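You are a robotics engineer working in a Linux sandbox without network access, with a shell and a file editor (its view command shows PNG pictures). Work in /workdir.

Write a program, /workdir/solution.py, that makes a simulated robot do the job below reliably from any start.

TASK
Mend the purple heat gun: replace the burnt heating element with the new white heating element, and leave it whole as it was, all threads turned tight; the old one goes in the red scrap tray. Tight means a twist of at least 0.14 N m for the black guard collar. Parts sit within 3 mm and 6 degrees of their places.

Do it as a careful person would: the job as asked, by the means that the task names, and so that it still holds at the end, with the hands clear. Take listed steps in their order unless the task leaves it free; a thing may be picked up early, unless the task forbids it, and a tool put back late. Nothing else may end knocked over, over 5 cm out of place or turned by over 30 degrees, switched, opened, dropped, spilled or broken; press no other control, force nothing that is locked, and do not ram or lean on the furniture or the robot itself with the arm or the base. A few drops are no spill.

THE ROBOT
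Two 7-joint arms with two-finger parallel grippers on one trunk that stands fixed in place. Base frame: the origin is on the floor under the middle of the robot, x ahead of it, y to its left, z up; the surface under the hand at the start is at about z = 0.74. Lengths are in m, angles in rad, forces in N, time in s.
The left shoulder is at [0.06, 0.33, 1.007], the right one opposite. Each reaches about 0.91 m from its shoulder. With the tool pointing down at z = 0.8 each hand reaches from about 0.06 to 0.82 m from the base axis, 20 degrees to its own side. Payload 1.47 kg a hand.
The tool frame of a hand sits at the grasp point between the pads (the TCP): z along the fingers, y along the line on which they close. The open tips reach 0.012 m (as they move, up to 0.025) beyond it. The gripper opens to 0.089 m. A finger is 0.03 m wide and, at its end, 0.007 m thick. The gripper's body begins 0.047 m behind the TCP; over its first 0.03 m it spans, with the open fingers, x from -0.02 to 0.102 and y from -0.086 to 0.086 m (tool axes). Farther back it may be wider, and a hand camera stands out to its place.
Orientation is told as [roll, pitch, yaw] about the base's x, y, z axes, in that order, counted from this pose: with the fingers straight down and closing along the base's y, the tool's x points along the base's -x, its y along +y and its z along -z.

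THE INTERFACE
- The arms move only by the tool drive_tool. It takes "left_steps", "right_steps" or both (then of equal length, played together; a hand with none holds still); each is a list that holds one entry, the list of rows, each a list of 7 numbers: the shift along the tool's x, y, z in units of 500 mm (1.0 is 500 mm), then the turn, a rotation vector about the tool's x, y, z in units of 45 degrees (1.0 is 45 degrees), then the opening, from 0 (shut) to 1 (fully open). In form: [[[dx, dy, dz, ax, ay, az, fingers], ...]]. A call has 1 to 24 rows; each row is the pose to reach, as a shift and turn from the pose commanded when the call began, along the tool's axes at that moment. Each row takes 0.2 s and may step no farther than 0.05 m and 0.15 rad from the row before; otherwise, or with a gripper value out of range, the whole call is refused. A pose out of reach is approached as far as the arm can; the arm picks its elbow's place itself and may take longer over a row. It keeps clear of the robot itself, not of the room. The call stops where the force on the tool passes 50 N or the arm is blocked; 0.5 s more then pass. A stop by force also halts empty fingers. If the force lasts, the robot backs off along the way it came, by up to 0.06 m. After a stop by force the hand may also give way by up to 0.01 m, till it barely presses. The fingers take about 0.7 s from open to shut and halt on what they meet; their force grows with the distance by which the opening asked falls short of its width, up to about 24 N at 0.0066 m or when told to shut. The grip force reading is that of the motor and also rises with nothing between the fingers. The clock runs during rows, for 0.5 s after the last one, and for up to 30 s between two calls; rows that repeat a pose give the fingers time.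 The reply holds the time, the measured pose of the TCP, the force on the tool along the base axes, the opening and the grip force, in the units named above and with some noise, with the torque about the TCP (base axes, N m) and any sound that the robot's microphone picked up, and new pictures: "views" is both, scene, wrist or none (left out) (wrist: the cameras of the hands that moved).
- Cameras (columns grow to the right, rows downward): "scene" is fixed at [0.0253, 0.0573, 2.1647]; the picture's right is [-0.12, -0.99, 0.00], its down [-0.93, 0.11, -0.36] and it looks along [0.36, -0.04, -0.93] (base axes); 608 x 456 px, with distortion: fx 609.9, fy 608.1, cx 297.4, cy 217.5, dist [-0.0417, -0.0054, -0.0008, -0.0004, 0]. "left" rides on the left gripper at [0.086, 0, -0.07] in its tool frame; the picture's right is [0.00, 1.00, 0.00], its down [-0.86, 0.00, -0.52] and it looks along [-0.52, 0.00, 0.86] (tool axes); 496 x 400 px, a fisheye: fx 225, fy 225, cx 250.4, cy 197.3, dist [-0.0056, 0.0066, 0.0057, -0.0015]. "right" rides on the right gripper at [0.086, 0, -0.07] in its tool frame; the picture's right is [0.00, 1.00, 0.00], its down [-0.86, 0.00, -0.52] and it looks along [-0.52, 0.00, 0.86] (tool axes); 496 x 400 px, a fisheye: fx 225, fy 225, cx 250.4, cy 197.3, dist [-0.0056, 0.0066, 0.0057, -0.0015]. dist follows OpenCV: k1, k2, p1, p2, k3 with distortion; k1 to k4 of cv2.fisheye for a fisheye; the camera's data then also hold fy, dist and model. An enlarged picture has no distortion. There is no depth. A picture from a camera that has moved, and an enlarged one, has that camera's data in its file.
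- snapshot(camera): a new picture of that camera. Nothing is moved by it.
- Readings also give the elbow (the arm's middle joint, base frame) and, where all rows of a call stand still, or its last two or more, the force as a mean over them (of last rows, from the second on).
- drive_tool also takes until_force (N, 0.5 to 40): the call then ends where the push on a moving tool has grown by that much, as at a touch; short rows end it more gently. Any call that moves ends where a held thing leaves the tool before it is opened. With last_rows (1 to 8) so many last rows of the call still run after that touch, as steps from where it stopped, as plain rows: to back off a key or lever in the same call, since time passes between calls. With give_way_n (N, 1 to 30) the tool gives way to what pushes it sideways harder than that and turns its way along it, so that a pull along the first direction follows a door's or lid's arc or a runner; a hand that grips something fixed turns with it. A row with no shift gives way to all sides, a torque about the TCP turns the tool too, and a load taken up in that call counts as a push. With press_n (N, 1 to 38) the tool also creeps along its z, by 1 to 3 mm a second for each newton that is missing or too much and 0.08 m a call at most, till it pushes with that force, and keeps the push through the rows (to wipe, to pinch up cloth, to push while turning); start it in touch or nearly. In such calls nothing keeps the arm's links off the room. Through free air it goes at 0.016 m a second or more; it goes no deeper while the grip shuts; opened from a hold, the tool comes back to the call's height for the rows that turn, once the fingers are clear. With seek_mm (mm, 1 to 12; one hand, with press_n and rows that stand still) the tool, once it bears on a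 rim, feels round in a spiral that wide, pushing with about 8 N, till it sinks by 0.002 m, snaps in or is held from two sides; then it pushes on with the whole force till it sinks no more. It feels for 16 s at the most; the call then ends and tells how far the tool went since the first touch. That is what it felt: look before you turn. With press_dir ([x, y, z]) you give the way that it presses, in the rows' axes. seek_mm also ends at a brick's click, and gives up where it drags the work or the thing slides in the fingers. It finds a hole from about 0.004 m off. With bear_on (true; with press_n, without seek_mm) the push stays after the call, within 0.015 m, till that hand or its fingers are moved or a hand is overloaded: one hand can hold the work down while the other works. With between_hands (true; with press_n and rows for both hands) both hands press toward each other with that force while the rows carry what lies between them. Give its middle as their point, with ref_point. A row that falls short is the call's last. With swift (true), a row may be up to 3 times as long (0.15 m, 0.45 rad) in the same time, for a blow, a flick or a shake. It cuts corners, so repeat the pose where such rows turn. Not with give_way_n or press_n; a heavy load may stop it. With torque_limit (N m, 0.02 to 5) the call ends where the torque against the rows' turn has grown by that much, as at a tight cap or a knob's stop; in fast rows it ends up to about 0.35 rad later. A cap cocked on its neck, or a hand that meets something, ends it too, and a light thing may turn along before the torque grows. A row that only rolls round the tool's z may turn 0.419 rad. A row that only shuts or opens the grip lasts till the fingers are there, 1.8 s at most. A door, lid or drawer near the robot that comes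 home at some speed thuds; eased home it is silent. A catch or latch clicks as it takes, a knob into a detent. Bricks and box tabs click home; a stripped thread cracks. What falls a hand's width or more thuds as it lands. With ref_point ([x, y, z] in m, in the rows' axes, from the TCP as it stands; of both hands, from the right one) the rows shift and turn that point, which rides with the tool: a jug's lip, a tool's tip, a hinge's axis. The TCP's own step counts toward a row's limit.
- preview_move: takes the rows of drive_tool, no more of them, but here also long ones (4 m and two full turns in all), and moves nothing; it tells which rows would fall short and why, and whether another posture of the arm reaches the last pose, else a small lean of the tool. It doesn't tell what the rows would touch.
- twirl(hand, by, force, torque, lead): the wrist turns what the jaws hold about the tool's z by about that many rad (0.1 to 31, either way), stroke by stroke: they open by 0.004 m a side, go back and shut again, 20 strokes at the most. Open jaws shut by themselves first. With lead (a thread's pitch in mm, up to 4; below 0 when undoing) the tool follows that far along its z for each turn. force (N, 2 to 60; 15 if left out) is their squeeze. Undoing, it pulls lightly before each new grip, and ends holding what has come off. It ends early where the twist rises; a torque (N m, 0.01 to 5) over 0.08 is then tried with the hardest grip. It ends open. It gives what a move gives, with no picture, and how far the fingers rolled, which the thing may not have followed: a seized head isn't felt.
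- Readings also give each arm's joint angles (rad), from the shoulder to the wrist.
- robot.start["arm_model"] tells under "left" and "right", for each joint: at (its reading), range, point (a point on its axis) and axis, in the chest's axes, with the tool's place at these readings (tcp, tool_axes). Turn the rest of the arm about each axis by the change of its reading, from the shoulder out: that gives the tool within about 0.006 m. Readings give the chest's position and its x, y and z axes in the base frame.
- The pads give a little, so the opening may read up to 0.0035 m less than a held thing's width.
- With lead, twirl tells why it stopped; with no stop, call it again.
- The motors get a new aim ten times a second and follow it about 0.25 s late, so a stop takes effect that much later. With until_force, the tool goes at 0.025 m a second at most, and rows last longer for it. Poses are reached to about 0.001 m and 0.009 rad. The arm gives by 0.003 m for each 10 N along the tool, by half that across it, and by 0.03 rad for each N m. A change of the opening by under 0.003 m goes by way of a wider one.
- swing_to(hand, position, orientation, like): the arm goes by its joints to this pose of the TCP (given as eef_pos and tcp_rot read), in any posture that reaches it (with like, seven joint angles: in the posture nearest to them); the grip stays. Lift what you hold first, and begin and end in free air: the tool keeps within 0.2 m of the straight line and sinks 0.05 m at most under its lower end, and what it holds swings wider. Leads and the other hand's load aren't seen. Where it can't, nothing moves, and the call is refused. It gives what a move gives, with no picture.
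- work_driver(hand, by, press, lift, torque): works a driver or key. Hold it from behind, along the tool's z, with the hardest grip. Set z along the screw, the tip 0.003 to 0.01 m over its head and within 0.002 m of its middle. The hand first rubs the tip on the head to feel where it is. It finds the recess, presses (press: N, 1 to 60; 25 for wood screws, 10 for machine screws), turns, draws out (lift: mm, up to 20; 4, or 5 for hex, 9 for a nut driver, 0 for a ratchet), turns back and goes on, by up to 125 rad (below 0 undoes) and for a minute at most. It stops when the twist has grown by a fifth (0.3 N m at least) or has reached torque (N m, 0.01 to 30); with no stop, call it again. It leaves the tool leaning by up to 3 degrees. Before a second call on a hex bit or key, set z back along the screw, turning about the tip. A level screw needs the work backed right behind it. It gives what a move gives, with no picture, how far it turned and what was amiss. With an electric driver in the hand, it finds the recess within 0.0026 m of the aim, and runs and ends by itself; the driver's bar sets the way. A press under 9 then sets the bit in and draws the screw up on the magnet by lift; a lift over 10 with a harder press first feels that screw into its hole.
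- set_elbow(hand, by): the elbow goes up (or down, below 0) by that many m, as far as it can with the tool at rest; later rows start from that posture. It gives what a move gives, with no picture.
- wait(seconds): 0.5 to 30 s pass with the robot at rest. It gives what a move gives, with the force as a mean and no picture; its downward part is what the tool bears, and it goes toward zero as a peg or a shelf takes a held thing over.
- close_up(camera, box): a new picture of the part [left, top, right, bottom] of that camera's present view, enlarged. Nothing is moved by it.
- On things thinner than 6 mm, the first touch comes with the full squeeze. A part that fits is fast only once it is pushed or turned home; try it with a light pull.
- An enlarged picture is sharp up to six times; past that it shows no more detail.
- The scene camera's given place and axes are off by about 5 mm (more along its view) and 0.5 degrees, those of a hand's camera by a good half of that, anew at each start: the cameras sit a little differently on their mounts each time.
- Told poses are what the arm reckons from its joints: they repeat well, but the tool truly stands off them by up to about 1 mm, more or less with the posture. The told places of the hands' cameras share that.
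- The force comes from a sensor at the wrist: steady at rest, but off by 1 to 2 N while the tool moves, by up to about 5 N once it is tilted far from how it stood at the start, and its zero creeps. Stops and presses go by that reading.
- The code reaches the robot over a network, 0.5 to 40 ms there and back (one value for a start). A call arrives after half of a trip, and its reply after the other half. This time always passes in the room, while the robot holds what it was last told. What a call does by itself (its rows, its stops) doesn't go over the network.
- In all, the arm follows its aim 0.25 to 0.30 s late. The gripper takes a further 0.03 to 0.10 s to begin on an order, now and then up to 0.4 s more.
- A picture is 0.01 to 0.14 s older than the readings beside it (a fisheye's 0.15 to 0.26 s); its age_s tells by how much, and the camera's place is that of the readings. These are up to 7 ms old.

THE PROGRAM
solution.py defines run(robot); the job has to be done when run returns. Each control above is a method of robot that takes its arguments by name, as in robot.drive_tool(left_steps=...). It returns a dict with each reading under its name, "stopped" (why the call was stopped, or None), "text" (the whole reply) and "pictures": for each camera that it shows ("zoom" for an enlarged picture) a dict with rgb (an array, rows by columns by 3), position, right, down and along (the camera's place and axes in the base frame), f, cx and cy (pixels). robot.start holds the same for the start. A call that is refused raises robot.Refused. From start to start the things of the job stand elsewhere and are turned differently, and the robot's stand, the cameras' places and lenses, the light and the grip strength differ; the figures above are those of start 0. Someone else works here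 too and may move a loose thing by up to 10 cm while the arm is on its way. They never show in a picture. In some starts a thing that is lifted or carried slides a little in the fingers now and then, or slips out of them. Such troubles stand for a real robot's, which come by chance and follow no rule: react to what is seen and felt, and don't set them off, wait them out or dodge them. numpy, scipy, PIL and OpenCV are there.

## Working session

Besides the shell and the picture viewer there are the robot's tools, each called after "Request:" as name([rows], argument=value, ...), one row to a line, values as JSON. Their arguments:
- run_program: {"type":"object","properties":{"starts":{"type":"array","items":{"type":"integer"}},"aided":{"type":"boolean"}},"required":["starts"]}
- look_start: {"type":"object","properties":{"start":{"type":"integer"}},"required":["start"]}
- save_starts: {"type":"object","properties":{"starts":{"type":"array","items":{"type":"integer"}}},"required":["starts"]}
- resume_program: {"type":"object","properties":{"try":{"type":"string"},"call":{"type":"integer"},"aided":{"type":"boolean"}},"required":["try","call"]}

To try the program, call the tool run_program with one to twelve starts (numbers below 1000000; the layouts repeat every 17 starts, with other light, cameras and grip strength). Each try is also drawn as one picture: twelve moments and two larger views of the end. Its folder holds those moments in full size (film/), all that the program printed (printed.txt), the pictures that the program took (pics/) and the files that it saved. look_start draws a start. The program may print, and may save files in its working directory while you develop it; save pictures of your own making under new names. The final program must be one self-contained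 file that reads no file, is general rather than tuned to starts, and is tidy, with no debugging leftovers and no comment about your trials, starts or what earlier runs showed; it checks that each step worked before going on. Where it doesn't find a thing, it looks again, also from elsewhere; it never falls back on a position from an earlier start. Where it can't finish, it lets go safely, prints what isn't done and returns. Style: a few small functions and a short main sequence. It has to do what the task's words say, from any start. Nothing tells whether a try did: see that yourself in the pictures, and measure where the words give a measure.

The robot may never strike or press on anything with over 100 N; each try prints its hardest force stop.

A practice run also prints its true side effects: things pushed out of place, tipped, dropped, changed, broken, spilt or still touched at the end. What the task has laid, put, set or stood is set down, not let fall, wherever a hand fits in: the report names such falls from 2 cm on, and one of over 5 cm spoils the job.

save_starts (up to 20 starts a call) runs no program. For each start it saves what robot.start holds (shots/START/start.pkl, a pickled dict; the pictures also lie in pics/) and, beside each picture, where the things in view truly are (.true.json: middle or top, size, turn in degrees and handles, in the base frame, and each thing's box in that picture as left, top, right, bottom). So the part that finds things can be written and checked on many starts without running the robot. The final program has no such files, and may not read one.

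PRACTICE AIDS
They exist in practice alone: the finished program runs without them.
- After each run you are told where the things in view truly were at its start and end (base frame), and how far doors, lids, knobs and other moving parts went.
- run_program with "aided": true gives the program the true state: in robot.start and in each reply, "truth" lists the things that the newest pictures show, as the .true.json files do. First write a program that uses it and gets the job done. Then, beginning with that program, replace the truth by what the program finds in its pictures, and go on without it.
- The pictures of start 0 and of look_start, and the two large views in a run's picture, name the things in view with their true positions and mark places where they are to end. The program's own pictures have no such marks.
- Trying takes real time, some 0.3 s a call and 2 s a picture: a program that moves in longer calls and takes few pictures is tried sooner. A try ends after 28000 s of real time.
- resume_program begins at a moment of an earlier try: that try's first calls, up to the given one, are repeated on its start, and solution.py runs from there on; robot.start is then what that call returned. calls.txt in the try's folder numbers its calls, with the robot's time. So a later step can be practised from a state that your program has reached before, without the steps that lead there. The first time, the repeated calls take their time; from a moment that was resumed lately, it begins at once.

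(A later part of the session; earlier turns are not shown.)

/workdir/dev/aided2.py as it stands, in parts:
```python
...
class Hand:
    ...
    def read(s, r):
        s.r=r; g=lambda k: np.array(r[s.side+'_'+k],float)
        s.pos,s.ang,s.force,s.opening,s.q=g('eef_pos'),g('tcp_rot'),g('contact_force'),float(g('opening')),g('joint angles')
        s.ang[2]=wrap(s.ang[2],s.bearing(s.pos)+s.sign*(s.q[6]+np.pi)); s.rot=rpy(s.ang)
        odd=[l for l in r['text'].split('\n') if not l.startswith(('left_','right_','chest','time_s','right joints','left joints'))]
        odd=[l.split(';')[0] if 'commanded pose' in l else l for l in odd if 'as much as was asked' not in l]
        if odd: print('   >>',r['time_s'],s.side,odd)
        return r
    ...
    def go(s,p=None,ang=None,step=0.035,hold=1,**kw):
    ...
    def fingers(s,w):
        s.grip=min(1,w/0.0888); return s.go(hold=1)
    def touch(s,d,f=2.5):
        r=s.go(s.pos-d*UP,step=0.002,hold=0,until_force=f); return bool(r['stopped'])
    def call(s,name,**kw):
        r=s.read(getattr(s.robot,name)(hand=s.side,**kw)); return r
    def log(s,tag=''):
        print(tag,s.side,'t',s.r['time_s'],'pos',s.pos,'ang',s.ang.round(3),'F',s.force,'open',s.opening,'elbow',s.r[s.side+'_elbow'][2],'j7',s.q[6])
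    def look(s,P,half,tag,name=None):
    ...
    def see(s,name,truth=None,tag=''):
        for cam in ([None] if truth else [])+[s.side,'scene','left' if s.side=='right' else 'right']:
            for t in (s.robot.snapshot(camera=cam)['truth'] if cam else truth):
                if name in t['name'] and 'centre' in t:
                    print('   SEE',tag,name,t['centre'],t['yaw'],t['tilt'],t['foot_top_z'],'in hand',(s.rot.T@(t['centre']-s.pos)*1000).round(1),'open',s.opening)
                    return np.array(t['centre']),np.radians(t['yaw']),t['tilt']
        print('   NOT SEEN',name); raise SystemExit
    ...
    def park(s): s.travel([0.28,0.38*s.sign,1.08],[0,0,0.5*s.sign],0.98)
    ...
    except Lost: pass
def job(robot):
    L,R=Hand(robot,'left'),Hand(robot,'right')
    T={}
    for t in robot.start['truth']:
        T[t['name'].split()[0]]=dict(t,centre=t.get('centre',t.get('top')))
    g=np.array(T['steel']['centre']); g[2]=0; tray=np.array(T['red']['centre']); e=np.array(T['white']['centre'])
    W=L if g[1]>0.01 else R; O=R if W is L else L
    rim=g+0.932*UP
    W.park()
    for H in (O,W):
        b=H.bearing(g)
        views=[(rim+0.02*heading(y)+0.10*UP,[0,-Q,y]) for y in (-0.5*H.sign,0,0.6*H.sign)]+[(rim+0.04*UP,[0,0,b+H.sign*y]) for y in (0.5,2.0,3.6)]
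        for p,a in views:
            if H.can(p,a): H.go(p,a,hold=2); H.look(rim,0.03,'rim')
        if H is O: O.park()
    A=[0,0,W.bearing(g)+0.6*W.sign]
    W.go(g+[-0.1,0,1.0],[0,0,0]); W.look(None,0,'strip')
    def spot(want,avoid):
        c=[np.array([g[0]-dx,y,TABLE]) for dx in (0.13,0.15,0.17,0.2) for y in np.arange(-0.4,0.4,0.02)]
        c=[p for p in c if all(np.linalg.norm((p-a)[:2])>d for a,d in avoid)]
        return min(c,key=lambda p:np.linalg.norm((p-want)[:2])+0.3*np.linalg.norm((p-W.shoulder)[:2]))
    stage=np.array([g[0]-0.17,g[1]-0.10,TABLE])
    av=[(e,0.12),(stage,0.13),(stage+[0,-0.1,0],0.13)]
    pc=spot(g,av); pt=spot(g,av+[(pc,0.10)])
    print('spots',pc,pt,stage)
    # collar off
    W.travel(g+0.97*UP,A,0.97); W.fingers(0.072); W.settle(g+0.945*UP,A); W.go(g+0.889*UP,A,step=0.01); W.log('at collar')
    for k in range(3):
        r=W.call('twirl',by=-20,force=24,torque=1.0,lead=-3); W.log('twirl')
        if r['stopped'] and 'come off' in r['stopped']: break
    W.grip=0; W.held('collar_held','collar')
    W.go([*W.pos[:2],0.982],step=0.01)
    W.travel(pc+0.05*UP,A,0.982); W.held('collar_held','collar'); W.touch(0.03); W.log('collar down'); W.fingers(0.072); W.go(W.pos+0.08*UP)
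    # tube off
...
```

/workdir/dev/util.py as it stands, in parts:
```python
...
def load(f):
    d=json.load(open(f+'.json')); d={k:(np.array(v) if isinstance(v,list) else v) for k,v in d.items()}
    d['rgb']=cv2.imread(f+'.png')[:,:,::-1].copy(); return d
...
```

```bash
cd /workdir; cut -c1-200 runs/009_start7/printed.txt | sed -n '20,200p' | grep -v settle; echo; cut -c1-220 runs/009_start11/printed.txt | grep -v settle; cat dev/mont.py dev/util.py dev/kin.py
```

```text
   SEE tray2 burnt [0.588, -0.31, 0.757] -180.0 90 [0.742, 0.772] in hand [-46.3   3.6  88.4] open 0.0304
   SEE tile white [0.671, 0.193, 0.753] 47.0 90 [0.74, 0.766] in hand [-23.6 -10.7 269.5] open 0.0889
   SEE lying white [0.671, 0.193, 0.753] 47.0 90 [0.74, 0.766] in hand [-0.3 -0.8 80.1] open 0.0422
   SEE flat_held white [0.671, 0.193, 0.753] 47.0 90 [0.74, 0.766] in hand [ 4.8 -0.2 13.6] open 0.0255
   >> 211.2 left ['left hand out of reach, approached as far as the arm can: row 11 (row 11: joint 1, 7 at its end (1 is at the shoulder); short by 0.006 m and 0.017 rad)']
SHORT left [ 0.425 -0.13   0.98 ] [0.         0.         4.71238898] [ 0.4492 -0.0989  0.978 ] [2.00000000e-03 5.00000000e-03 4.78918531e+00]
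   >> 212.4 left ['left hand out of reach, approached as far as the arm can: row 3 (row 3: joint 1, 7 at its end (1 is at the shoulder); short by 0.012 m and 0.0 rad)']
SHORT left [ 0.425 -0.13   0.78 ] [0.         0.         4.71238898] [ 0.4382 -0.1111  0.8904] [-2.00000000e-03 -2.00000000e-03  4.75718531e+00]
   SEE flat_held white [0.438, -0.106, 0.877] 3.0 90 [0.863, 0.89] in hand [ 5.1  0.1 13.4] open 0.0255
staged left t 216.3 pos [ 0.4387 -0.1094  0.8607] ang [ 3.000e-03 -1.200e-02  4.758e+00] F [ 0.   0.1 -0.2] open 0.0255 elbow 1.145 j7 3.07
   >> 223.5 left ['left hand out of reach, approached as far as the arm can: row 1 (row 1: joint 1, 7 at its end (1 is at the shoulder); short by 0.011 m and 0.0 rad)']
SHORT left [ 0.4401 -0.1105  0.98  ] [ 0.007      -0.007       4.76618531] [ 0.4395 -0.1101  0.9461] [ 0.007      -0.009       4.75818531]
   SEE staged white [0.44, -0.1, 0.753] 7.0 90 [0.74, 0.766] in hand [ 4.  14.8 72.2] open 0.0395
   SEE staged white [0.44, -0.1, 0.753] 7.0 90 [0.74, 0.766] in hand [-17.4  -0.3  52.2] open 0.0395
table right t 247.2 pos [ 0.4425 -0.1238  0.7676] ang [ 0.     0.785 -1.449] F [0.9 0.5 0.2] open 0.0395 elbow 1.2631 j7 -2.505
   SEE new_held white [0.44, -0.1, 0.793] 7.0 90 [0.78, 0.806] in hand [ 5.8  0.3 27.7] open 0.0258
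   SEE new_held white [0.641, -0.03, 0.947] 89.0 0 [0.916, 0.977] in hand [ 5.  -0.2 27.5] open 0.0258
roll -0.9999999999999887
   SEE socket purple [0.595, -0.087, 0.81] -90.0 0 [0.75, 0.87] in hand [ 99.3 -17.2 113.4] open 0.0258
   SEE new_held white [0.595, -0.03, 0.917] 90.0 0 [0.886, 0.947] in hand [ 5.3  0.1 27.3] open 0.0258
   SEE before_in white [0.595, -0.03, 0.903] 91.0 0 [0.873, 0.934] in hand [ 5.7  0.4 27.5] open 0.0258
   >> 273.8 right ['heard: snap']
in right t 273.8 pos [ 0.5792 -0.0304  0.9127] ang [ 0.002 -0.787  0.014] F [ 0.6  0.9 -1.6] open 0.0258 elbow 1.2789 j7 -1.382
   SEE in white [0.595, -0.03, 0.89] 90.0 0 [0.859, 0.92] in hand [ 4.9  0.1 27.2] open 0.0258
in2 right t 275.6 pos [ 0.5794 -0.0303  0.9126] ang [ 0.002 -0.794  0.012] F [-0.4  0.6 -0.2] open 0.0258 elbow 1.2789 j7 -1.365
   SEE  white [0.595, -0.03, 0.89] 90.0 0 [0.859, 0.92] in hand [ 5.2  0.1 27. ] open 0.0258
pull right t 276.8 pos [ 0.5792 -0.0303  0.9126] ang [ 0.002 -0.791  0.012] F [-0.3  0.7 -1. ] open 0.0258 elbow 1.2789 j7 -1.372
in3 right t 278.5 pos [ 0.5793 -0.0302  0.9125] ang [ 0.002 -0.797  0.01 ] F [-0.4  0.7 -0.1] open 0.0258 elbow 1.2791 j7 -1.354
   SEE new_in white [0.595, -0.03, 0.89] 90.0 0 [0.859, 0.92] in hand [ 4.9  0.1 87. ] open 0.0445
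   SEE tube_table tube [0.465, 0.101, 0.773] -89.0 0 [0.74, 0.806] in hand [ 0.3  2.2 72.5] open 0.0498
   SEE tube_held tube [0.465, 0.101, 0.823] -89.0 0 [0.79, 0.856] in hand [ 0.5 -0.1 15.7] open 0.0323
   SEE new_top white [0.595, -0.03, 0.89] 90.0 0 [0.859, 0.92] in hand [40.2 -0.2 92.7] open 0.0323
   SEE tube_held tube [0.594, -0.03, 0.966] -89.0 0 [0.933, 0.999] in hand [ 0.7 -0.1 15.5] open 0.0323
tube in right t 309.3 pos [ 0.596  -0.0296  0.9184] ang [-0.002  0.002 -0.092] F [0.5 0.6 0.5] open 0.0323 elbow 1.227 j7 -2.386
   SEE  tube [0.596, -0.03, 0.903] -88.0 0 [0.87, 0.936] in hand [-0.1 -0.4 15.4] open 0.0323
   >> 327.1 right ['the right tool went since the first touch: [-0.0002, -0.0015, -0.0003]']
SHORT right [ 0.596  -0.0296  0.9184] [-0.002  0.002 -0.092] [ 0.5953 -0.0308  0.9143] [ 0.005  0.004 -0.07 ]
sought right t 327.1 pos [ 0.5953 -0.0308  0.9143] ang [ 0.005  0.004 -0.07 ] F [0.6 3.6 1.8] open 0.0319 elbow 1.2271 j7 -2.41
   SEE  tube [0.596, -0.031, 0.899] -81.0 1 [0.866, 0.933] in hand [-0.8 -0.2 15.3] open 0.0319
   SEE rim2 tube [0.595, -0.031, 0.899] -82.0 0 [0.866, 0.932] in hand [-0.3 -1.  73.8] open 0.0502
   SEE collar_table collar [0.466, 0.0, 0.755] -90.0 0 [0.74, 0.77] in hand [-1.9  0.4 60.6] open 0.0718
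   SEE collar_held collar [0.465, 0.0, 0.805] -89.0 0 [0.79, 0.82] in hand [ 1.2  0.5 20.1] open 0.0517
   SEE  tube [0.595, -0.031, 0.899] -82.0 0 [0.866, 0.932] in hand [-0.3 -0.9 82.1] open 0.0517
   SEE collar_held collar [0.594, -0.03, 0.961] -89.0 0 [0.946, 0.976] in hand [ 0.9 -0.4 20.1] open 0.0517
collar in right t 354.0 pos [ 0.597  -0.0301  0.9538] ang [-0.007  0.002 -0.091] F [0.3 0.6 0.5] open 0.0517 elbow 1.2292 j7 -2.386
   SEE  collar [0.596, -0.03, 0.934] -89.0 2 [0.918, 0.95] in hand [ 1.   0.1 19.8] open 0.0517
   >> 376.0 right ['fingers rolled: 5.411', 'strokes: 2', 'stopped: the grip shut on nothing']
twirl right t 376.0 pos [ 0.5958 -0.0295  0.9478] ang [ 0.007 -0.004 -2.361] F [0.4 0.8 0. ] open 0.0319 elbow 1.2359 j7 -0.215
{'left_torque': [-0.04, 0.03, 0.01], 'right_torque': [-0.15, 0.06, 0.01]}
   SEE  collar [0.595, -0.03, 0.876] -46.0 0 [0.861, 0.891] in hand [-0.6 -0.7 71.8] open 0.0319
   SEE done collar [0.595, -0.03, 0.876] -46.0 0 [0.861, 0.891] in hand [  0.8  -1.4 104.5] open 0.0749

spots [ 0.465 -0.04   0.74 ] [0.465 0.06  0.74 ] [ 0.425 -0.18   0.74 ]
at collar right t 57.9 pos [ 0.595  -0.0803  0.8896] ang [-0.002 -0.002 -0.162] F [-0.1 -0.3  0. ] open 0.0721 elbow 1.149 j7 -1.979
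   >> 116.4 right ['fingers rolled: -13.265', 'strokes: 5', 'stopped: it has come off its thread and is still held']
twirl right t 116.4 pos [ 0.5959 -0.0815  0.9021] ang [-0.009  0.002  0.529] F [ 0.1  0.  -0.5] open 0.0508 elbow 1.1249 j7 -2.628
   SEE collar_held collar [0.596, -0.081, 0.881] -48.0 0 [0.866, 0.896] in hand [-0.4  0.6 21.1] open 0.0508
   SEE collar_held collar [0.465, -0.039, 0.766] -84.0 0 [0.751, 0.782] in hand [-0.1 -0.1 24.1] open 0.0503
collar down right t 124.3 pos [ 0.465  -0.0389  0.7842] ang [ 0.     0.005 -0.162] F [-0.2 -0.2  0.2] open 0.05 elbow 1.1301 j7 -1.609
   SEE rim2 tube [0.596, -0.081, 0.899] -90.0 0 [0.866, 0.932] in hand [-1.4 -1.1 73. ] open 0.0724
   SEE tube_held tube [0.596, -0.081, 0.899] -89.0 0 [0.866, 0.932] in hand [-0.4  0.2 16. ] open 0.0325
   SEE tube_held tube [0.465, 0.06, 0.784] -89.0 0 [0.751, 0.817] in hand [-0.2 -0.2 16.4] open 0.0325
tube down right t 146.6 pos [0.4654 0.0603 0.7891] ang [ 0.    -0.002 -0.162] F [ 0.  -0.3  0.4] open 0.0325 elbow 1.1179 j7 -1.552
   SEE old burnt [0.596, -0.081, 0.89] -90.0 0 [0.859, 0.92] in hand [76.8  0.7 78.5] open 0.0452
   >> 160.5 right ['heard: pop']
   SEE old_held burnt [0.596, -0.081, 0.89] -90.0 0 [0.859, 0.92] in hand [11.4  0.  29.6] open 0.026
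   SEE old_held burnt [0.585, -0.36, 0.771] 180.0 87 [0.755, 0.787] in hand [11.4  0.4 30.6] open 0.026
old down right t 172.0 pos [ 0.5847 -0.3899  0.7722] ang [-0.002  0.786 -1.569] F [ 0.  -0.1  0.2] open 0.026 elbow 1.0241 j7 -1.515
   SEE tray2 burnt [0.586, -0.361, 0.757] 180.0 90 [0.741, 0.772] in hand [-47.2   1.5  88.2] open 0.0316
   SEE tile white [0.727, -0.121, 0.753] -52.0 90 [0.74, 0.766] in hand [-91.4  36.8 270.6] open 0.0316
   >> 188.3 right ['right hand out of reach, approached as far as the arm can: row 13 (row 13: joint 1 at its end (1 is at the shoulder); short by 0.004 m and 0.122 rad)']
SHORT right [ 0.727 -0.121  0.98 ] [ 0.          0.         -5.61996019] [ 0.7035 -0.1288  0.9888] [-5.00000000e-03 -4.00000000e-03 -4.32318531e+00]
   SEE lying white [0.727, -0.121, 0.753] -52.0 90 [0.74, 0.766] in hand [-1.2  1.6 80.4] open 0.0423
   >> 194.0 right ['right hand out of reach, approached as far as the arm can: row 2 (row 2: joint 1, 7 at its end (1 is at the shoulder); short by 0.01 m and 0.017 rad)']
SHORT right [ 0.72305995 -0.12407831  0.76689054] [ 2.00000000e-03 -7.00000000e-03 -5.61118531e+00] [ 0.7266 -0.1238  0.8245] [ 0.         -0.007      -5.61118531]
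   SEE flat_held white [0.727, -0.121, 0.753] -52.0 90 [0.74, 0.766] in hand [-1.5  1.9 71.5] open 0.0
LOST white
   SEE  white [0.727, -0.121, 0.753] -52.0 90 [0.74, 0.766] in hand [-1.5  1.9 71.5] open 0.0
import sys
from PIL import Image, ImageDraw
out, cols, *files = sys.argv[1:]
cols=int(cols)
ims=[Image.open(f).convert('RGB') for f in files]
w=max(i.width for i in ims); h=max(i.height for i in ims)
rows=(len(ims)+cols-1)//cols
W=Image.new('RGB',(w*cols,h*rows))
for k,(im,f) in enumerate(zip(ims,files)):
    ImageDraw.Draw(im).text((3,3),'/'.join(f.split('/')[-3:]).replace('pics/',''),fill=(255,255,0))
    W.paste(im,((k%cols)*w,(k//cols)*h))
W.save(out)
import numpy as np, cv2, json, pickle
def load(f):
    d=json.load(open(f+'.json')); d={k:(np.array(v) if isinstance(v,list) else v) for k,v in d.items()}
    d['rgb']=cv2.imread(f+'.png')[:,:,::-1].copy(); return d
def ray(p,uv):
    uv=np.atleast_2d(uv).astype(float)
    return ((uv[:,:1]-p['cx'])/p['f'])*p['right']+((uv[:,1:]-p['cy'])/p['f'])*p['down']+p['along']
def onz(p,uv,z):
    d=ray(p,uv); return p['position']+d*((z-p['position'][2])/d[:,2:])
import numpy as np, pickle
from scipy.spatial.transform import Rotation as Rot
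from scipy.optimize import least_squares
DOWN=np.diag([-1.,1,-1])
def rpy(r=0,p=0,y=0): return Rot.from_euler('xyz',[r,p,y]).as_matrix()@DOWN
S=pickle.load(open('shots/0/start.pkl','rb'))
def fk(side,q):
    m=S['arm_model'][side]; R=np.eye(3); t=np.array([0,0,1.007]); pts=[]
    for a,p,d in zip(m['axis'],m['point'],np.array(q)-m['at']):
        p=np.array(p); pts.append(R@p+t); Q=Rot.from_rotvec(np.array(a)*d).as_matrix()
        t=t+R@(p-Q@p); R=R@Q
    return R@m['tcp']+t, R@np.array(m['tool_axes']).T, pts
def ik(side,p,R,q0=None):
    m=S['arm_model'][side]; rg=np.array(m['range']); q0=np.array(m['at'] if q0 is None else q0)
    def f(q):
        P,Q,pts=fk(side,q); return np.r_[(P-p)*100,Rot.from_matrix(Q@R.T).as_rotvec()*30,0.02*(q-q0)]
    s=least_squares(f,np.clip(q0,rg[:,0]+.06,rg[:,1]-.06),bounds=(rg[:,0]+.05,rg[:,1]-.05),max_nfev=60)
    return s.x,np.linalg.norm(s.fun[:6])
if __name__=='__main__':
    for g in [(0.495,-0.08),(0.645,-0.03),(0.645,0.07),(0.595,0.12)]:
        for side in ('right','left'):
            out=[]
            for sgn in (1,-1):
                q=None
                for y in range(0,121,15):
                    q,e=ik(side,np.array([*g,0.93]),rpy(0,-np.pi/4,np.radians(sgn*y)),q)
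                    if e<0.02: out.append((sgn*y,round(fk(side,q)[2][3][2],2)))
            print(g,side,sorted(set((a,float(b)) for a,b in out)))
```

View /workdir/runs/009_start7/film.png

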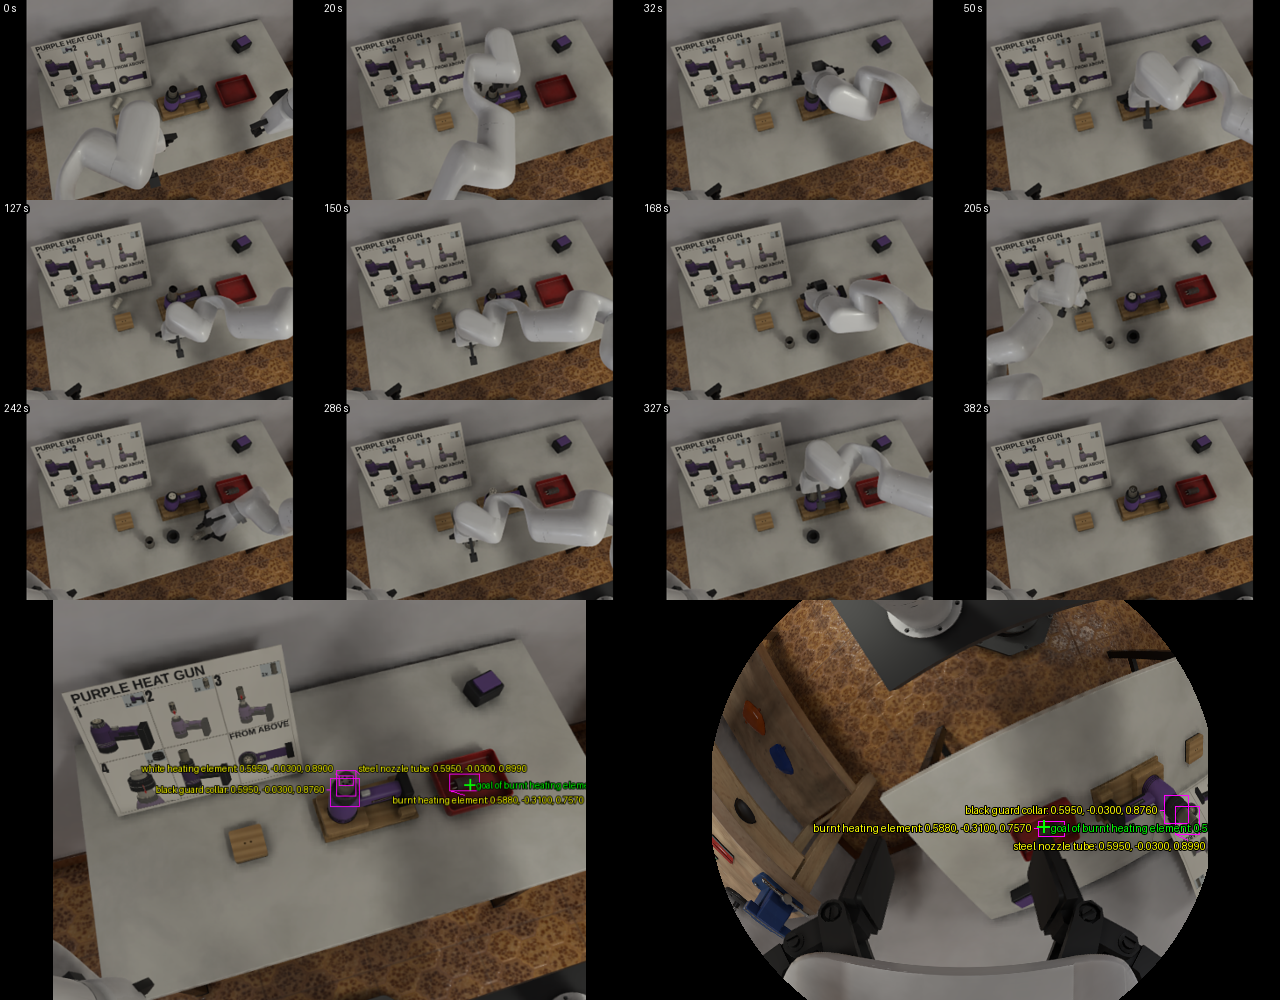

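```bash
cd /workdir; cat > dev/pm.py <<'E'
import sys,pickle
from PIL import Image, ImageDraw
out, cols, size, *files = sys.argv[1:]
cols=int(cols); size=int(size)
rows=(len(files)+cols-1)//cols
W=Image.new('RGB',(size*cols,size*rows))
for k,f in enumerate(files):
    p=pickle.load(open(f,'rb')); im=Image.fromarray(p['rgb']); sh=im.size
    s=size/max(im.size); im=im.resize((int(im.width*s),int(im.height*s)),Image.LANCZOS)
    ImageDraw.Draw(im).text((3,3),f.split('/')[-2][-7:]+' '+f.split('/')[-1][:-4]+' %dx%d f%d'%(*sh,p['f']),fill=(255,255,0))
    W.paste(im,((k%cols)*size,(k//cols)*size))
W.save(out)
E
python dev/pm.py dev/m0.png 5 320 $(ls runs/009_start7/*.pkl | sed -n 1,25p); python dev/pm.py dev/m1.png 5 320 $(ls runs/009_start7/*.pkl | sed -n 26,50p)
```

```text
(no output)
```

View /workdir/dev/m0.png

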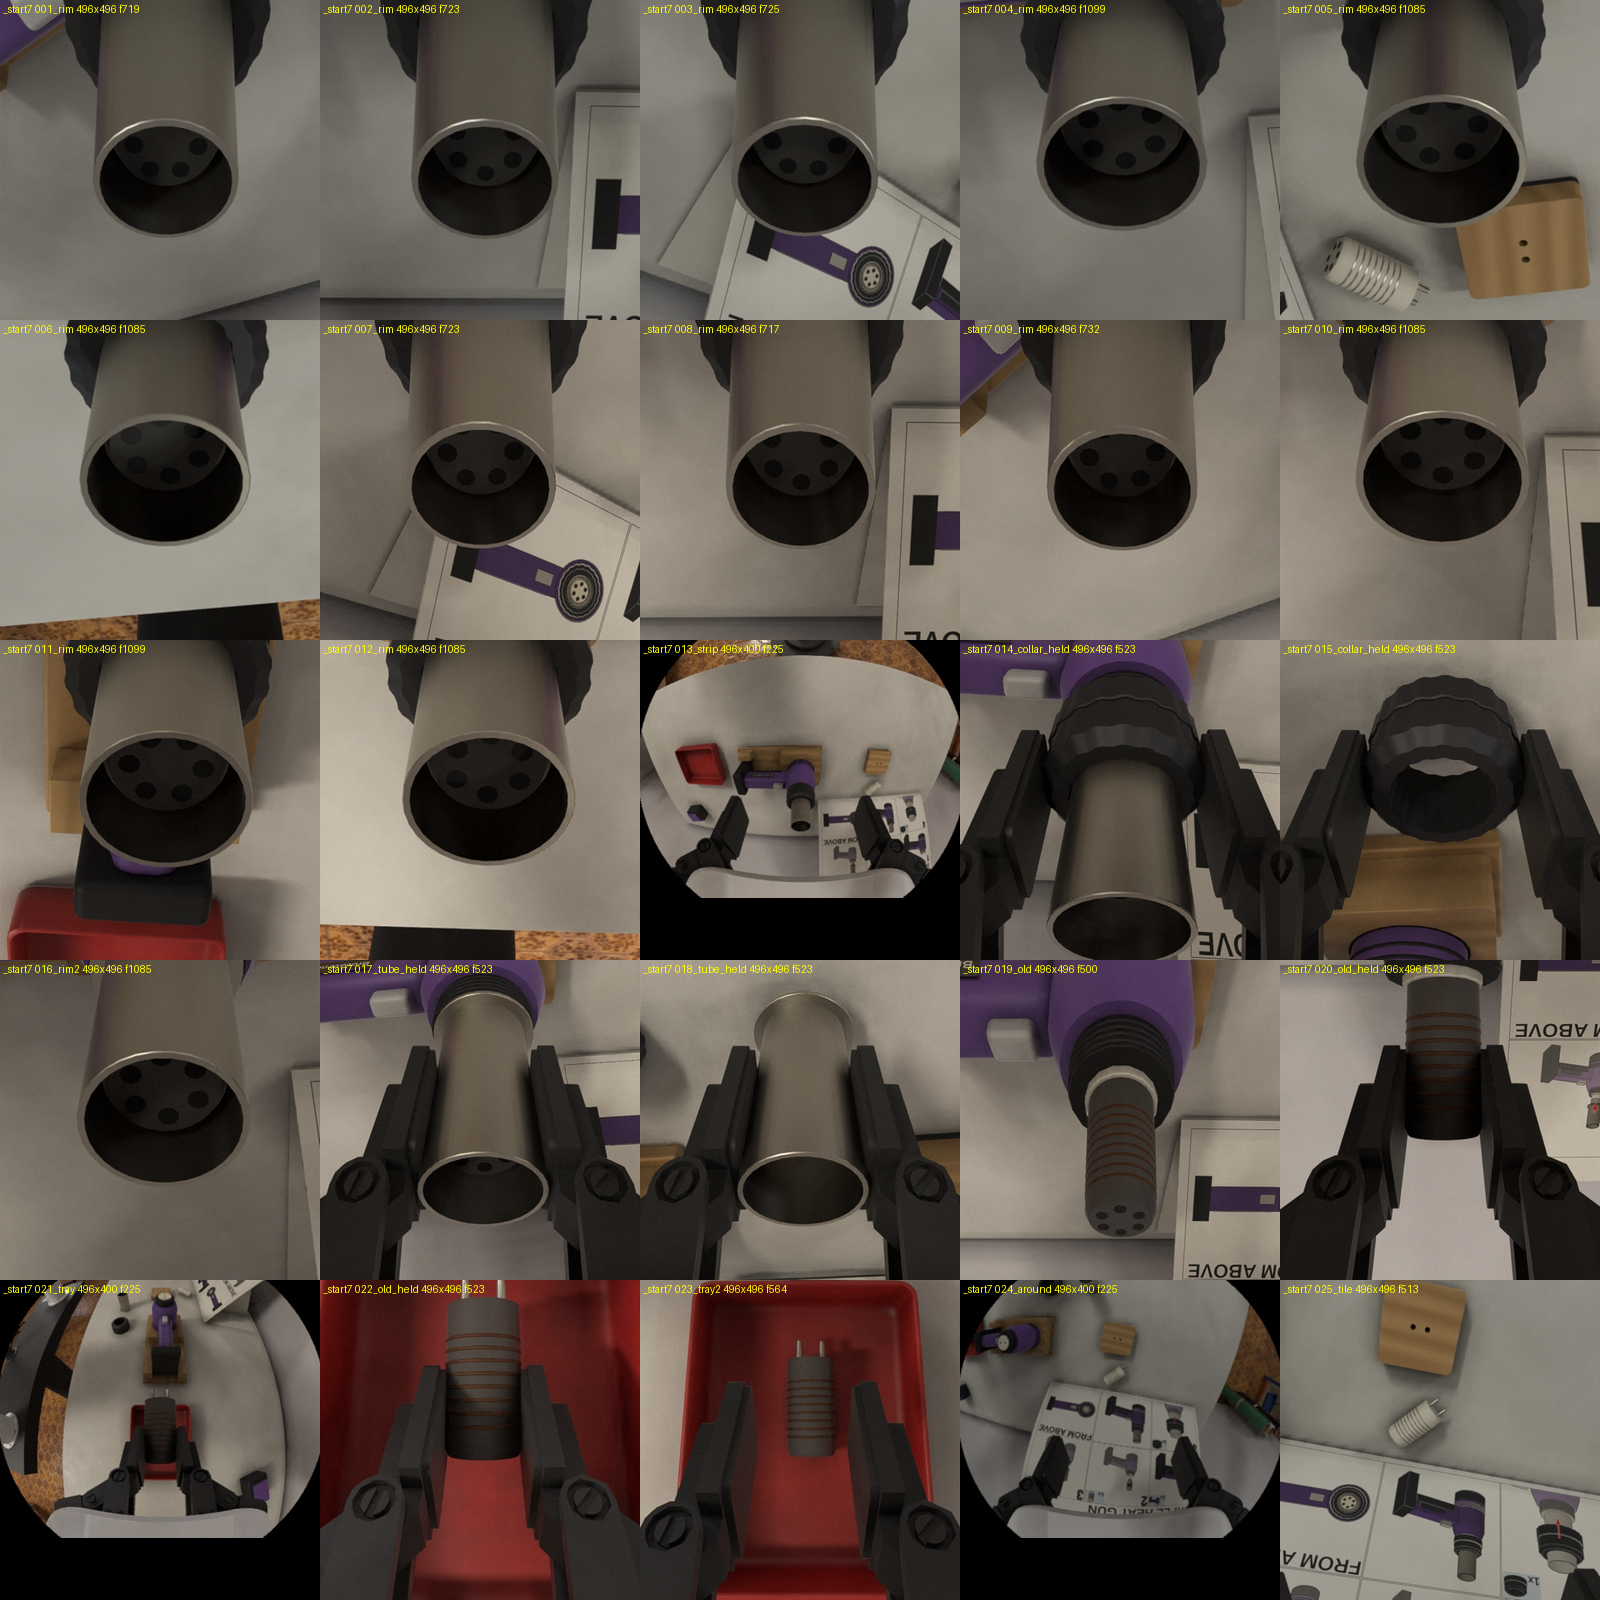

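View /workdir/dev/m1.png

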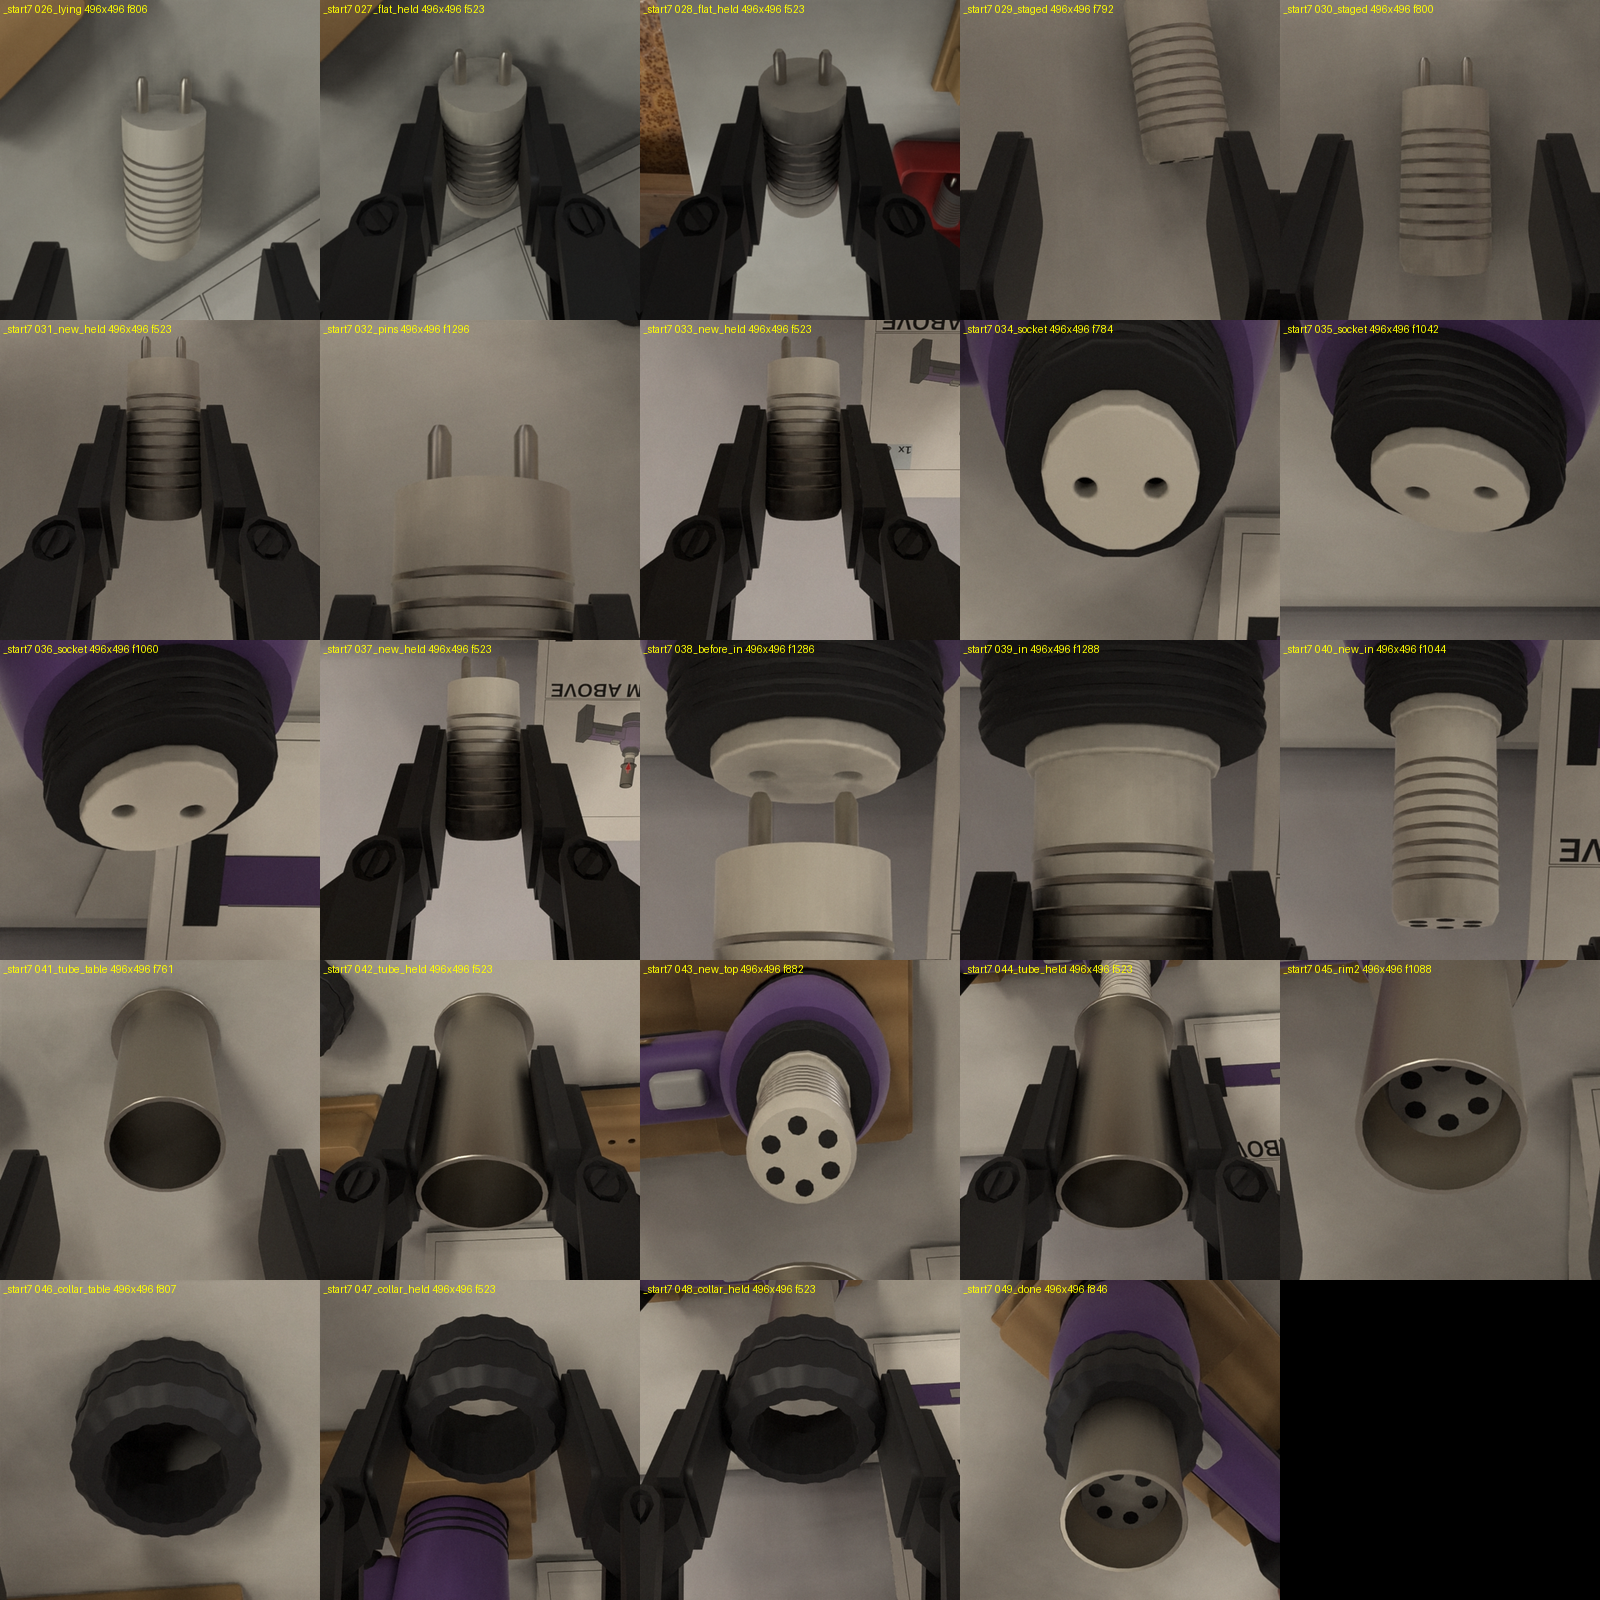

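```bash
cd /workdir; tail -25 runs/009_start7/calls.txt | cut -c1-200
```

```text
206 336.2 s drive_tool
207 337.2 s drive_tool
208 338.1 s drive_tool
209 339.1 s drive_tool
210 340.5 s drive_tool
211 342.6 s drive_tool
212 343.8 s drive_tool
213 343.8 s close_up
214 345.6 s drive_tool
215 347.2 s drive_tool
216 347.2 s snapshot
217 347.2 s close_up
218 348.2 s drive_tool
219 349.2 s drive_tool
220 350.2 s drive_tool
221 351.2 s drive_tool
222 352.9 s drive_tool
223 354.0 s drive_tool
224 354.0 s snapshot
225 376.0 s twirl
226 376.0 s snapshot
227 377.4 s drive_tool
228 378.4 s drive_tool
229 378.4 s close_up
230 382.4 s drive_tool
```

```bash
cd /workdir; python - <<'E'
s=open('dev/aided2.py').read()
s=s[:s.index('def job(robot):')]+'''
def job(robot):
    W=Hand(robot,'right'); A=np.array([0,0,W.ang[2]]); p0=W.pos.copy(); W.log('start'); W.see('collar'); W.see('tube')
    def attempt(dx,dy):
        p=np.array([p0[0]+dx/1000,p0[1]+dy/1000,0.957])
        for k in range(3):
            W.go(p,A,step=0.01)
            if np.linalg.norm((W.pos-p)[:2])<0.0002: break
        a=(W.pos-p0)*1000
        W.touch(0.012,3); print('try',dx,dy,a[:2].round(1),((W.pos-p0)*1000)[:2].round(1),'z',W.pos[2],W.ang.round(3), 'PASS' if W.pos[2]<0.95 else '')
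        return W.pos[2]<0.95
    good=[]
    for dx in (-2.5,-2,-1.5,-1,-0.5,0,0.5):
        for dy in (-1.5,-1,-0.5,0,0.5):
            if attempt(dx,dy): good.append((dx,dy))
    m=np.mean(good,0); attempt(*m)
    W.go(W.pos-0.04*UP,step=0.005,until_force=4); W.touch(0.03); W.log('collar in'); W.see('collar')
    for k in range(3):
        r=W.call('twirl',by=20,force=20,torque=0.25,lead=3); W.log('twirl'); print(r['text']); W.see('collar')
        if r['stopped']: break
    W.look(W.pos+W.rot@[0,0,0.02],0.05,'tight')
    W.fingers(0); 
    for k in range(2):
        W.go(ang=W.ang-[0,0,0.2],step=0.002,torque_limit=0.3); W.log('turn'); print(W.r['right_torque']); W.see('collar')
    W.fingers(0.075); W.go([*W.pos[:2],0.98]); W.park()
'''
open('solution.py','w').write(s)
E
```

```text
(no output)
```

Request:
resume_program(try="009_start7", call=221, aided=true)

```text
start 7: the program ran to its end; ended at 572 s after 153 calls; force stops 0; side effects: none; picture: runs/010_start7/film.png
truly, at the start (base frame, m): steel nozzle tube middle [0.595, -0.03, 0.899], turned -90.0 degrees; white heating element middle [0.671, 0.193, 0.753], turned 47.0 degrees; black guard collar middle [0.595, -0.03, 0.87], turned -90.0 degrees; burnt heating element middle [0.595, -0.03, 0.89], turned -90.0 degrees; red scrap tray top [0.585, -0.325, 0.744], turned -90.0 degrees; spares block middle [0.585, 0.18, 0.749], turned -90.0 degrees; purple heat gun middle [0.595, -0.087, 0.81], turned -90.0 degrees
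truly, at the end (base frame, m): steel nozzle tube middle [0.596, -0.031, 0.899], turned -81.0 degrees; white heating element middle [0.596, -0.031, 0.89], turned 90.0 degrees; black guard collar middle [0.596, -0.031, 0.87], turned -87.0 degrees; burnt heating element middle [0.588, -0.31, 0.757], turned -180.0 degrees; red scrap tray top [0.585, -0.325, 0.744], turned -90.0 degrees
 0.005 -0.096] 
try 0.5 -1 [-0.3 -1.2] [ 0.1 -1.1] z 0.9545 [-0.005  0.005 -0.089] 
try 0.5 -0.5 [-0.2 -0.2] [ 0.1 -0.5] z 0.9451 [ 0.004  0.004 -0.098] PASS
try 0.5 0 [0.1 1.1] [0.4 1.2] z 0.9542 [-0.005  0.007 -0.089] 
try 0.5 0.5 [1.  0.3] [1.  0.7] z 0.9545 [ 0.002  0.005 -0.089] 
try -0.625 0.0625 [-0.6 -0.1] [-0.6  0.1] z 0.9448 [ 0.    -0.004 -0.089] PASS
collar in right t 512.2 pos [ 0.5958 -0.0302  0.8968] ang [ 0.    -0.004 -0.089] F [1.5 1.2 0.4] open 0.0517 elbow 1.2231 j7 -2.361
   SEE  collar [0.595, -0.03, 0.876] -89.0 0 [0.861, 0.891] in hand [ 0.9  0.1 20.8] open 0.0517
   >> 561.0 right ['fingers rolled: 12.671', 'strokes: 6', 'stopped: the twist at the wrist rose to the torque asked for']
twirl right t 561.0 pos [ 0.5953 -0.0315  0.892 ] ang [-0.003 -0.014 -2.484] F [0.4 0.7 0.4] open 0.065 elbow 1.2261 j7 -0.089
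time_s: 561.0
left_eef_pos: [0.2801, 0.38, 1.0804]
left_tcp_rot: [0.002, 0.007, 0.501]
left_contact_force: [0.1, 0.5, 0.4]
left_mean force: [0.04, 0.41, 0.35]
left_torque: [-0.07, 0.01, 0.01]
left_opening: 0.0293
left_grip_force: 0.1
left_joint angles: [2.414, -1.826, -0.195, 2.129, -0.56, 2.786, -0.71]
left_elbow: [0.2879, 0.5201, 0.9831]
right_eef_pos: [0.5953, -0.0315, 0.892]
right_tcp_rot: [-0.003, -0.014, -2.484]
right_contact_force: [0.4, 0.7, 0.4]
right_mean force: [0.12, 0.68, 0.41]
right_torque: [-0.11, 0.07, 0.01]
right_opening: 0.065
right_grip_force: 0.0
right_joint angles: [0.375, 0.567, 0.175, 1.484, -0.101, 1.114, -0.089]
right_elbow: [0.244, -0.248, 1.2261]
chest position: [0.0001, 0.0, 1.007]
chest axes: [[1.0, 0.0, 0.0], [0.0, 1.0, 0.0], [0.0, 0.0, 1.0]]
fingers rolled: 12.671
strokes: 6
stopped: the twist at the wrist rose to the torque asked for
   SEE  collar [0.596, -0.031, 0.87] -89.0 0 [0.855, 0.885] in hand [ 1.2  0.1 22. ] open 0.065
   >> 563.7 right ['stopped in row 3 (right hand): the torque grew by the amount asked']
turn right t 563.7 pos [ 0.5951 -0.0315  0.892 ] ang [-0.004 -0.014 -2.538] F [-0.3  0.7  0.4] open 0.0521 elbow 1.227 j7 -0.038
[-0.1, 0.06, -0.24]
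   SEE  collar [0.596, -0.031, 0.87] -85.0 0 [0.855, 0.885] in hand [ 1.3  0.2 22. ] open 0.0521
   >> 564.8 right ['stopped in row 3 (right hand): the torque grew by the amount asked']
turn right t 564.8 pos [ 0.5948 -0.0317  0.892 ] ang [-2.000e-03 -1.400e-02 -2.661e+00] F [-0.7  0.5  0.7] open 0.0517 elbow 1.227 j7 0.077
[-0.11, 0.01, -0.22]
   SEE  collar [0.596, -0.031, 0.87] -87.0 0 [0.855, 0.885] in hand [ 1.7 -0.  22. ] open 0.0517
```

```bash
cd /workdir; grep try runs/010_start7/printed.txt | cut -c1-100; head -4 runs/010_start7/printed.txt
```

```text
try -2.5 -1.5 [-3.1 -1.8] [-2.8 -1.4] z 0.9542 [ 0.002  0.    -0.091] 
try -2.5 -1 [-2.6 -1. ] [-2.2 -0.8] z 0.9542 [ 0.002  0.    -0.091] 
try -2.5 -0.5 [-2.1 -0.9] [-1.9 -0.6] z 0.9544 [ 0.002  0.    -0.091] 
try -2.5 0 [-2.7  0.1] [-2.   0.6] z 0.9545 [-0.005  0.002 -0.091] 
try -2.5 0.5 [-2.8  1. ] [-2.6  1.2] z 0.9545 [-0.005  0.002 -0.091] 
try -2 -1.5 [-2.3 -1.1] [-2. -1.] z 0.9544 [ 0.003  0.    -0.091] 
try -2 -1 [-2.1 -1. ] [-1.9 -0.6] z 0.9544 [-0.005  0.    -0.098] 
try -2 -0.5 [-2.4 -0.7] [-1.4 -0.6] z 0.9543 [ 0.003  0.    -0.091] 
try -2 0 [-2.2 -0.1] [-2.1 -0.1] z 0.9543 [ 0.003  0.    -0.099] 
try -2 0.5 [-1.9  0.2] [-2.   0.4] z 0.9544 [-0.005  0.002 -0.091] 
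try -1.5 -1.5 [-1.4 -1.4] [-1.5 -0.8] z 0.9545 [ 0.002 -0.009 -0.091] 
try -1.5 -1 [-1.9 -1.4] [-1.7 -0.9] z 0.9545 [ 0.003  0.    -0.091] 
try -1.5 -0.5 [-1.4 -0.5] [-1.2 -0.5] z 0.9542 [ 0.003  0.    -0.091] 
try -1.5 0 [-1.7 -0.4] [-1.4 -0.3] z 0.9544 [ 0.004  0.    -0.091] 
try -1.5 0.5 [-1.1  0.1] [-1.1  0.3] z 0.9446 [ 0.004  0.    -0.091] PASS
try -1 -1.5 [-1.6 -1.9] [-1.4 -1.5] z 0.9542 [ 0.003  0.    -0.091] 
try -1 -1 [-1.3 -1.6] [-1.5 -1.1] z 0.9545 [-0.005  0.002 -0.091] 
try -1 -0.5 [-1.  -0.1] [-1.  -0.1] z 0.9446 [-0.007 -0.007 -0.091] PASS
try -1 0 [-0.6 -0.5] [-0.3  0. ] z 0.9449 [ 0.004  0.002 -0.09 ] PASS
try -1 0.5 [-0.9  0.3] [-0.6  0.6] z 0.945 [ 0.004  0.    -0.091] PASS
try -0.5 -1.5 [-1.2 -1.4] [-1.1 -1.6] z 0.9542 [-0.005  0.002 -0.091] 
try -0.5 -1 [ 0.1 -1. ] [ 0.3 -0.5] z 0.9545 [-0.005  0.004 -0.091] 
try -0.5 -0.5 [-0.1 -0.6] [ 0.  -0.5] z 0.9545 [-0.007 -0.005 -0.091] 
try -0.5 0 [-0.5 -0.1] [-0.3  0. ] z 0.9454 [ 0.003  0.002 -0.09 ] PASS
try -0.5 0.5 [-0.4  0.4] [-0.2  0.2] z 0.945 [-0.007 -0.005 -0.091] PASS
try 0 -1.5 [ 0.5 -1.7] [ 0.5 -1.1] z 0.9544 [-0.005  0.005 -0.087] 
try 0 -1 [ 0.  -1.1] [ 0.2 -1.1] z 0.9544 [ 0.002 -0.005 -0.087] 
try 0 -0.5 [ 0.2 -1.1] [ 0.4 -0.6] z 0.9546 [ 0.002 -0.003 -0.087] 
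try 0 0 [-0.3  0. ] [-0.1  0.1] z 0.9448 [ 0.002  0.005 -0.087] PASS
try 0 0.5 [0.5 1. ] [0.3 1.2] z 0.9544 [ 0.002  0.005 -0.096] 
try 0.5 -1.5 [ 0.5 -2.2] [-0.1 -1.3] z 0.9545 [-0.005  0.005 -0.096] 
try 0.5 -1 [-0.3 -1.2] [ 0.1 -1.1] z 0.9545 [-0.005  0.005 -0.089] 
try 0.5 -0.5 [-0.2 -0.2] [ 0.1 -0.5] z 0.9451 [ 0.004  0.004 -0.098] PASS
try 0.5 0 [0.1 1.1] [0.4 1.2] z 0.9542 [-0.005  0.007 -0.089] 
try 0.5 0.5 [1.  0.3] [1.  0.7] z 0.9545 [ 0.002  0.005 -0.089] 
try -0.625 0.0625 [-0.6 -0.1] [-0.6  0.1] z 0.9448 [ 0.    -0.004 -0.089] PASS
start right t 351.2 pos [ 0.5968 -0.0306  0.9748] ang [-0.007  0.002 -0.091] F [ 0.2  0.6 -0.5] open 0.0517 elbow 1.231 j7 -2.391
   SEE  collar [0.596, -0.03, 0.954] -89.0 0 [0.939, 0.97] in hand [ 0.8  0.7 20.8] open 0.0517
   SEE  tube [0.595, -0.031, 0.899] -82.0 0 [0.866, 0.932] in hand [ 1.6 -0.  75.8] open 0.0517
try -2.5 -1.5 [-3.1 -1.8] [-2.8 -1.4] z 0.9542 [ 0.002  0.    -0.091] 
```

```bash
cd /workdir; grep -n twirl runs/010_start7/calls.txt; tail -14 runs/010_start7/calls.txt; python - <<'E'
s=open('dev/aided2.py').read()
s=s[:s.index('def job(robot):')]+'''
def job(robot):
    W=Hand(robot,'right'); A=W.ang.copy(); p=W.pos.copy()
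    def st(tag):
        r=robot.wait(seconds=0.5); t={x['name'].split()[0]:x for x in robot.snapshot(camera='right')['truth']}
        print(tag,'yaw',round(np.degrees(r['right_tcp_rot'][2]),1),'Tz',r['right_torque'][2],'open',r['right_opening'],[(k,t[k]['yaw']) for k in ('black','purple','steel') if k in t], [l for l in r['text'].split('\\n') if 'heard' in l])
    st('open'); W.fingers(0.049); st('soft'); W.fingers(0); st('shut')
    for d in [-0.02]*5+[0.02]*16:
        W.read(robot.drive_tool(right_steps=[[[0,0,0,0,0,-d/Q,0]]])); st(str(d))
    W.fingers(0.075); W.go([*W.pos[:2],0.98])
'''
open('solution.py','w').write(s)
E
```

```text
50:50 119.1 s twirl
364:364 561.0 s twirl
361 510.5 s drive_tool
362 512.2 s drive_tool
363 512.2 s snapshot
364 561.0 s twirl
365 561.0 s snapshot
366 561.0 s close_up
367 562.8 s drive_tool
368 563.7 s drive_tool
369 563.7 s snapshot
370 564.8 s drive_tool
371 564.8 s snapshot
372 566.2 s drive_tool
373 567.6 s drive_tool
374 572.0 s drive_tool
```

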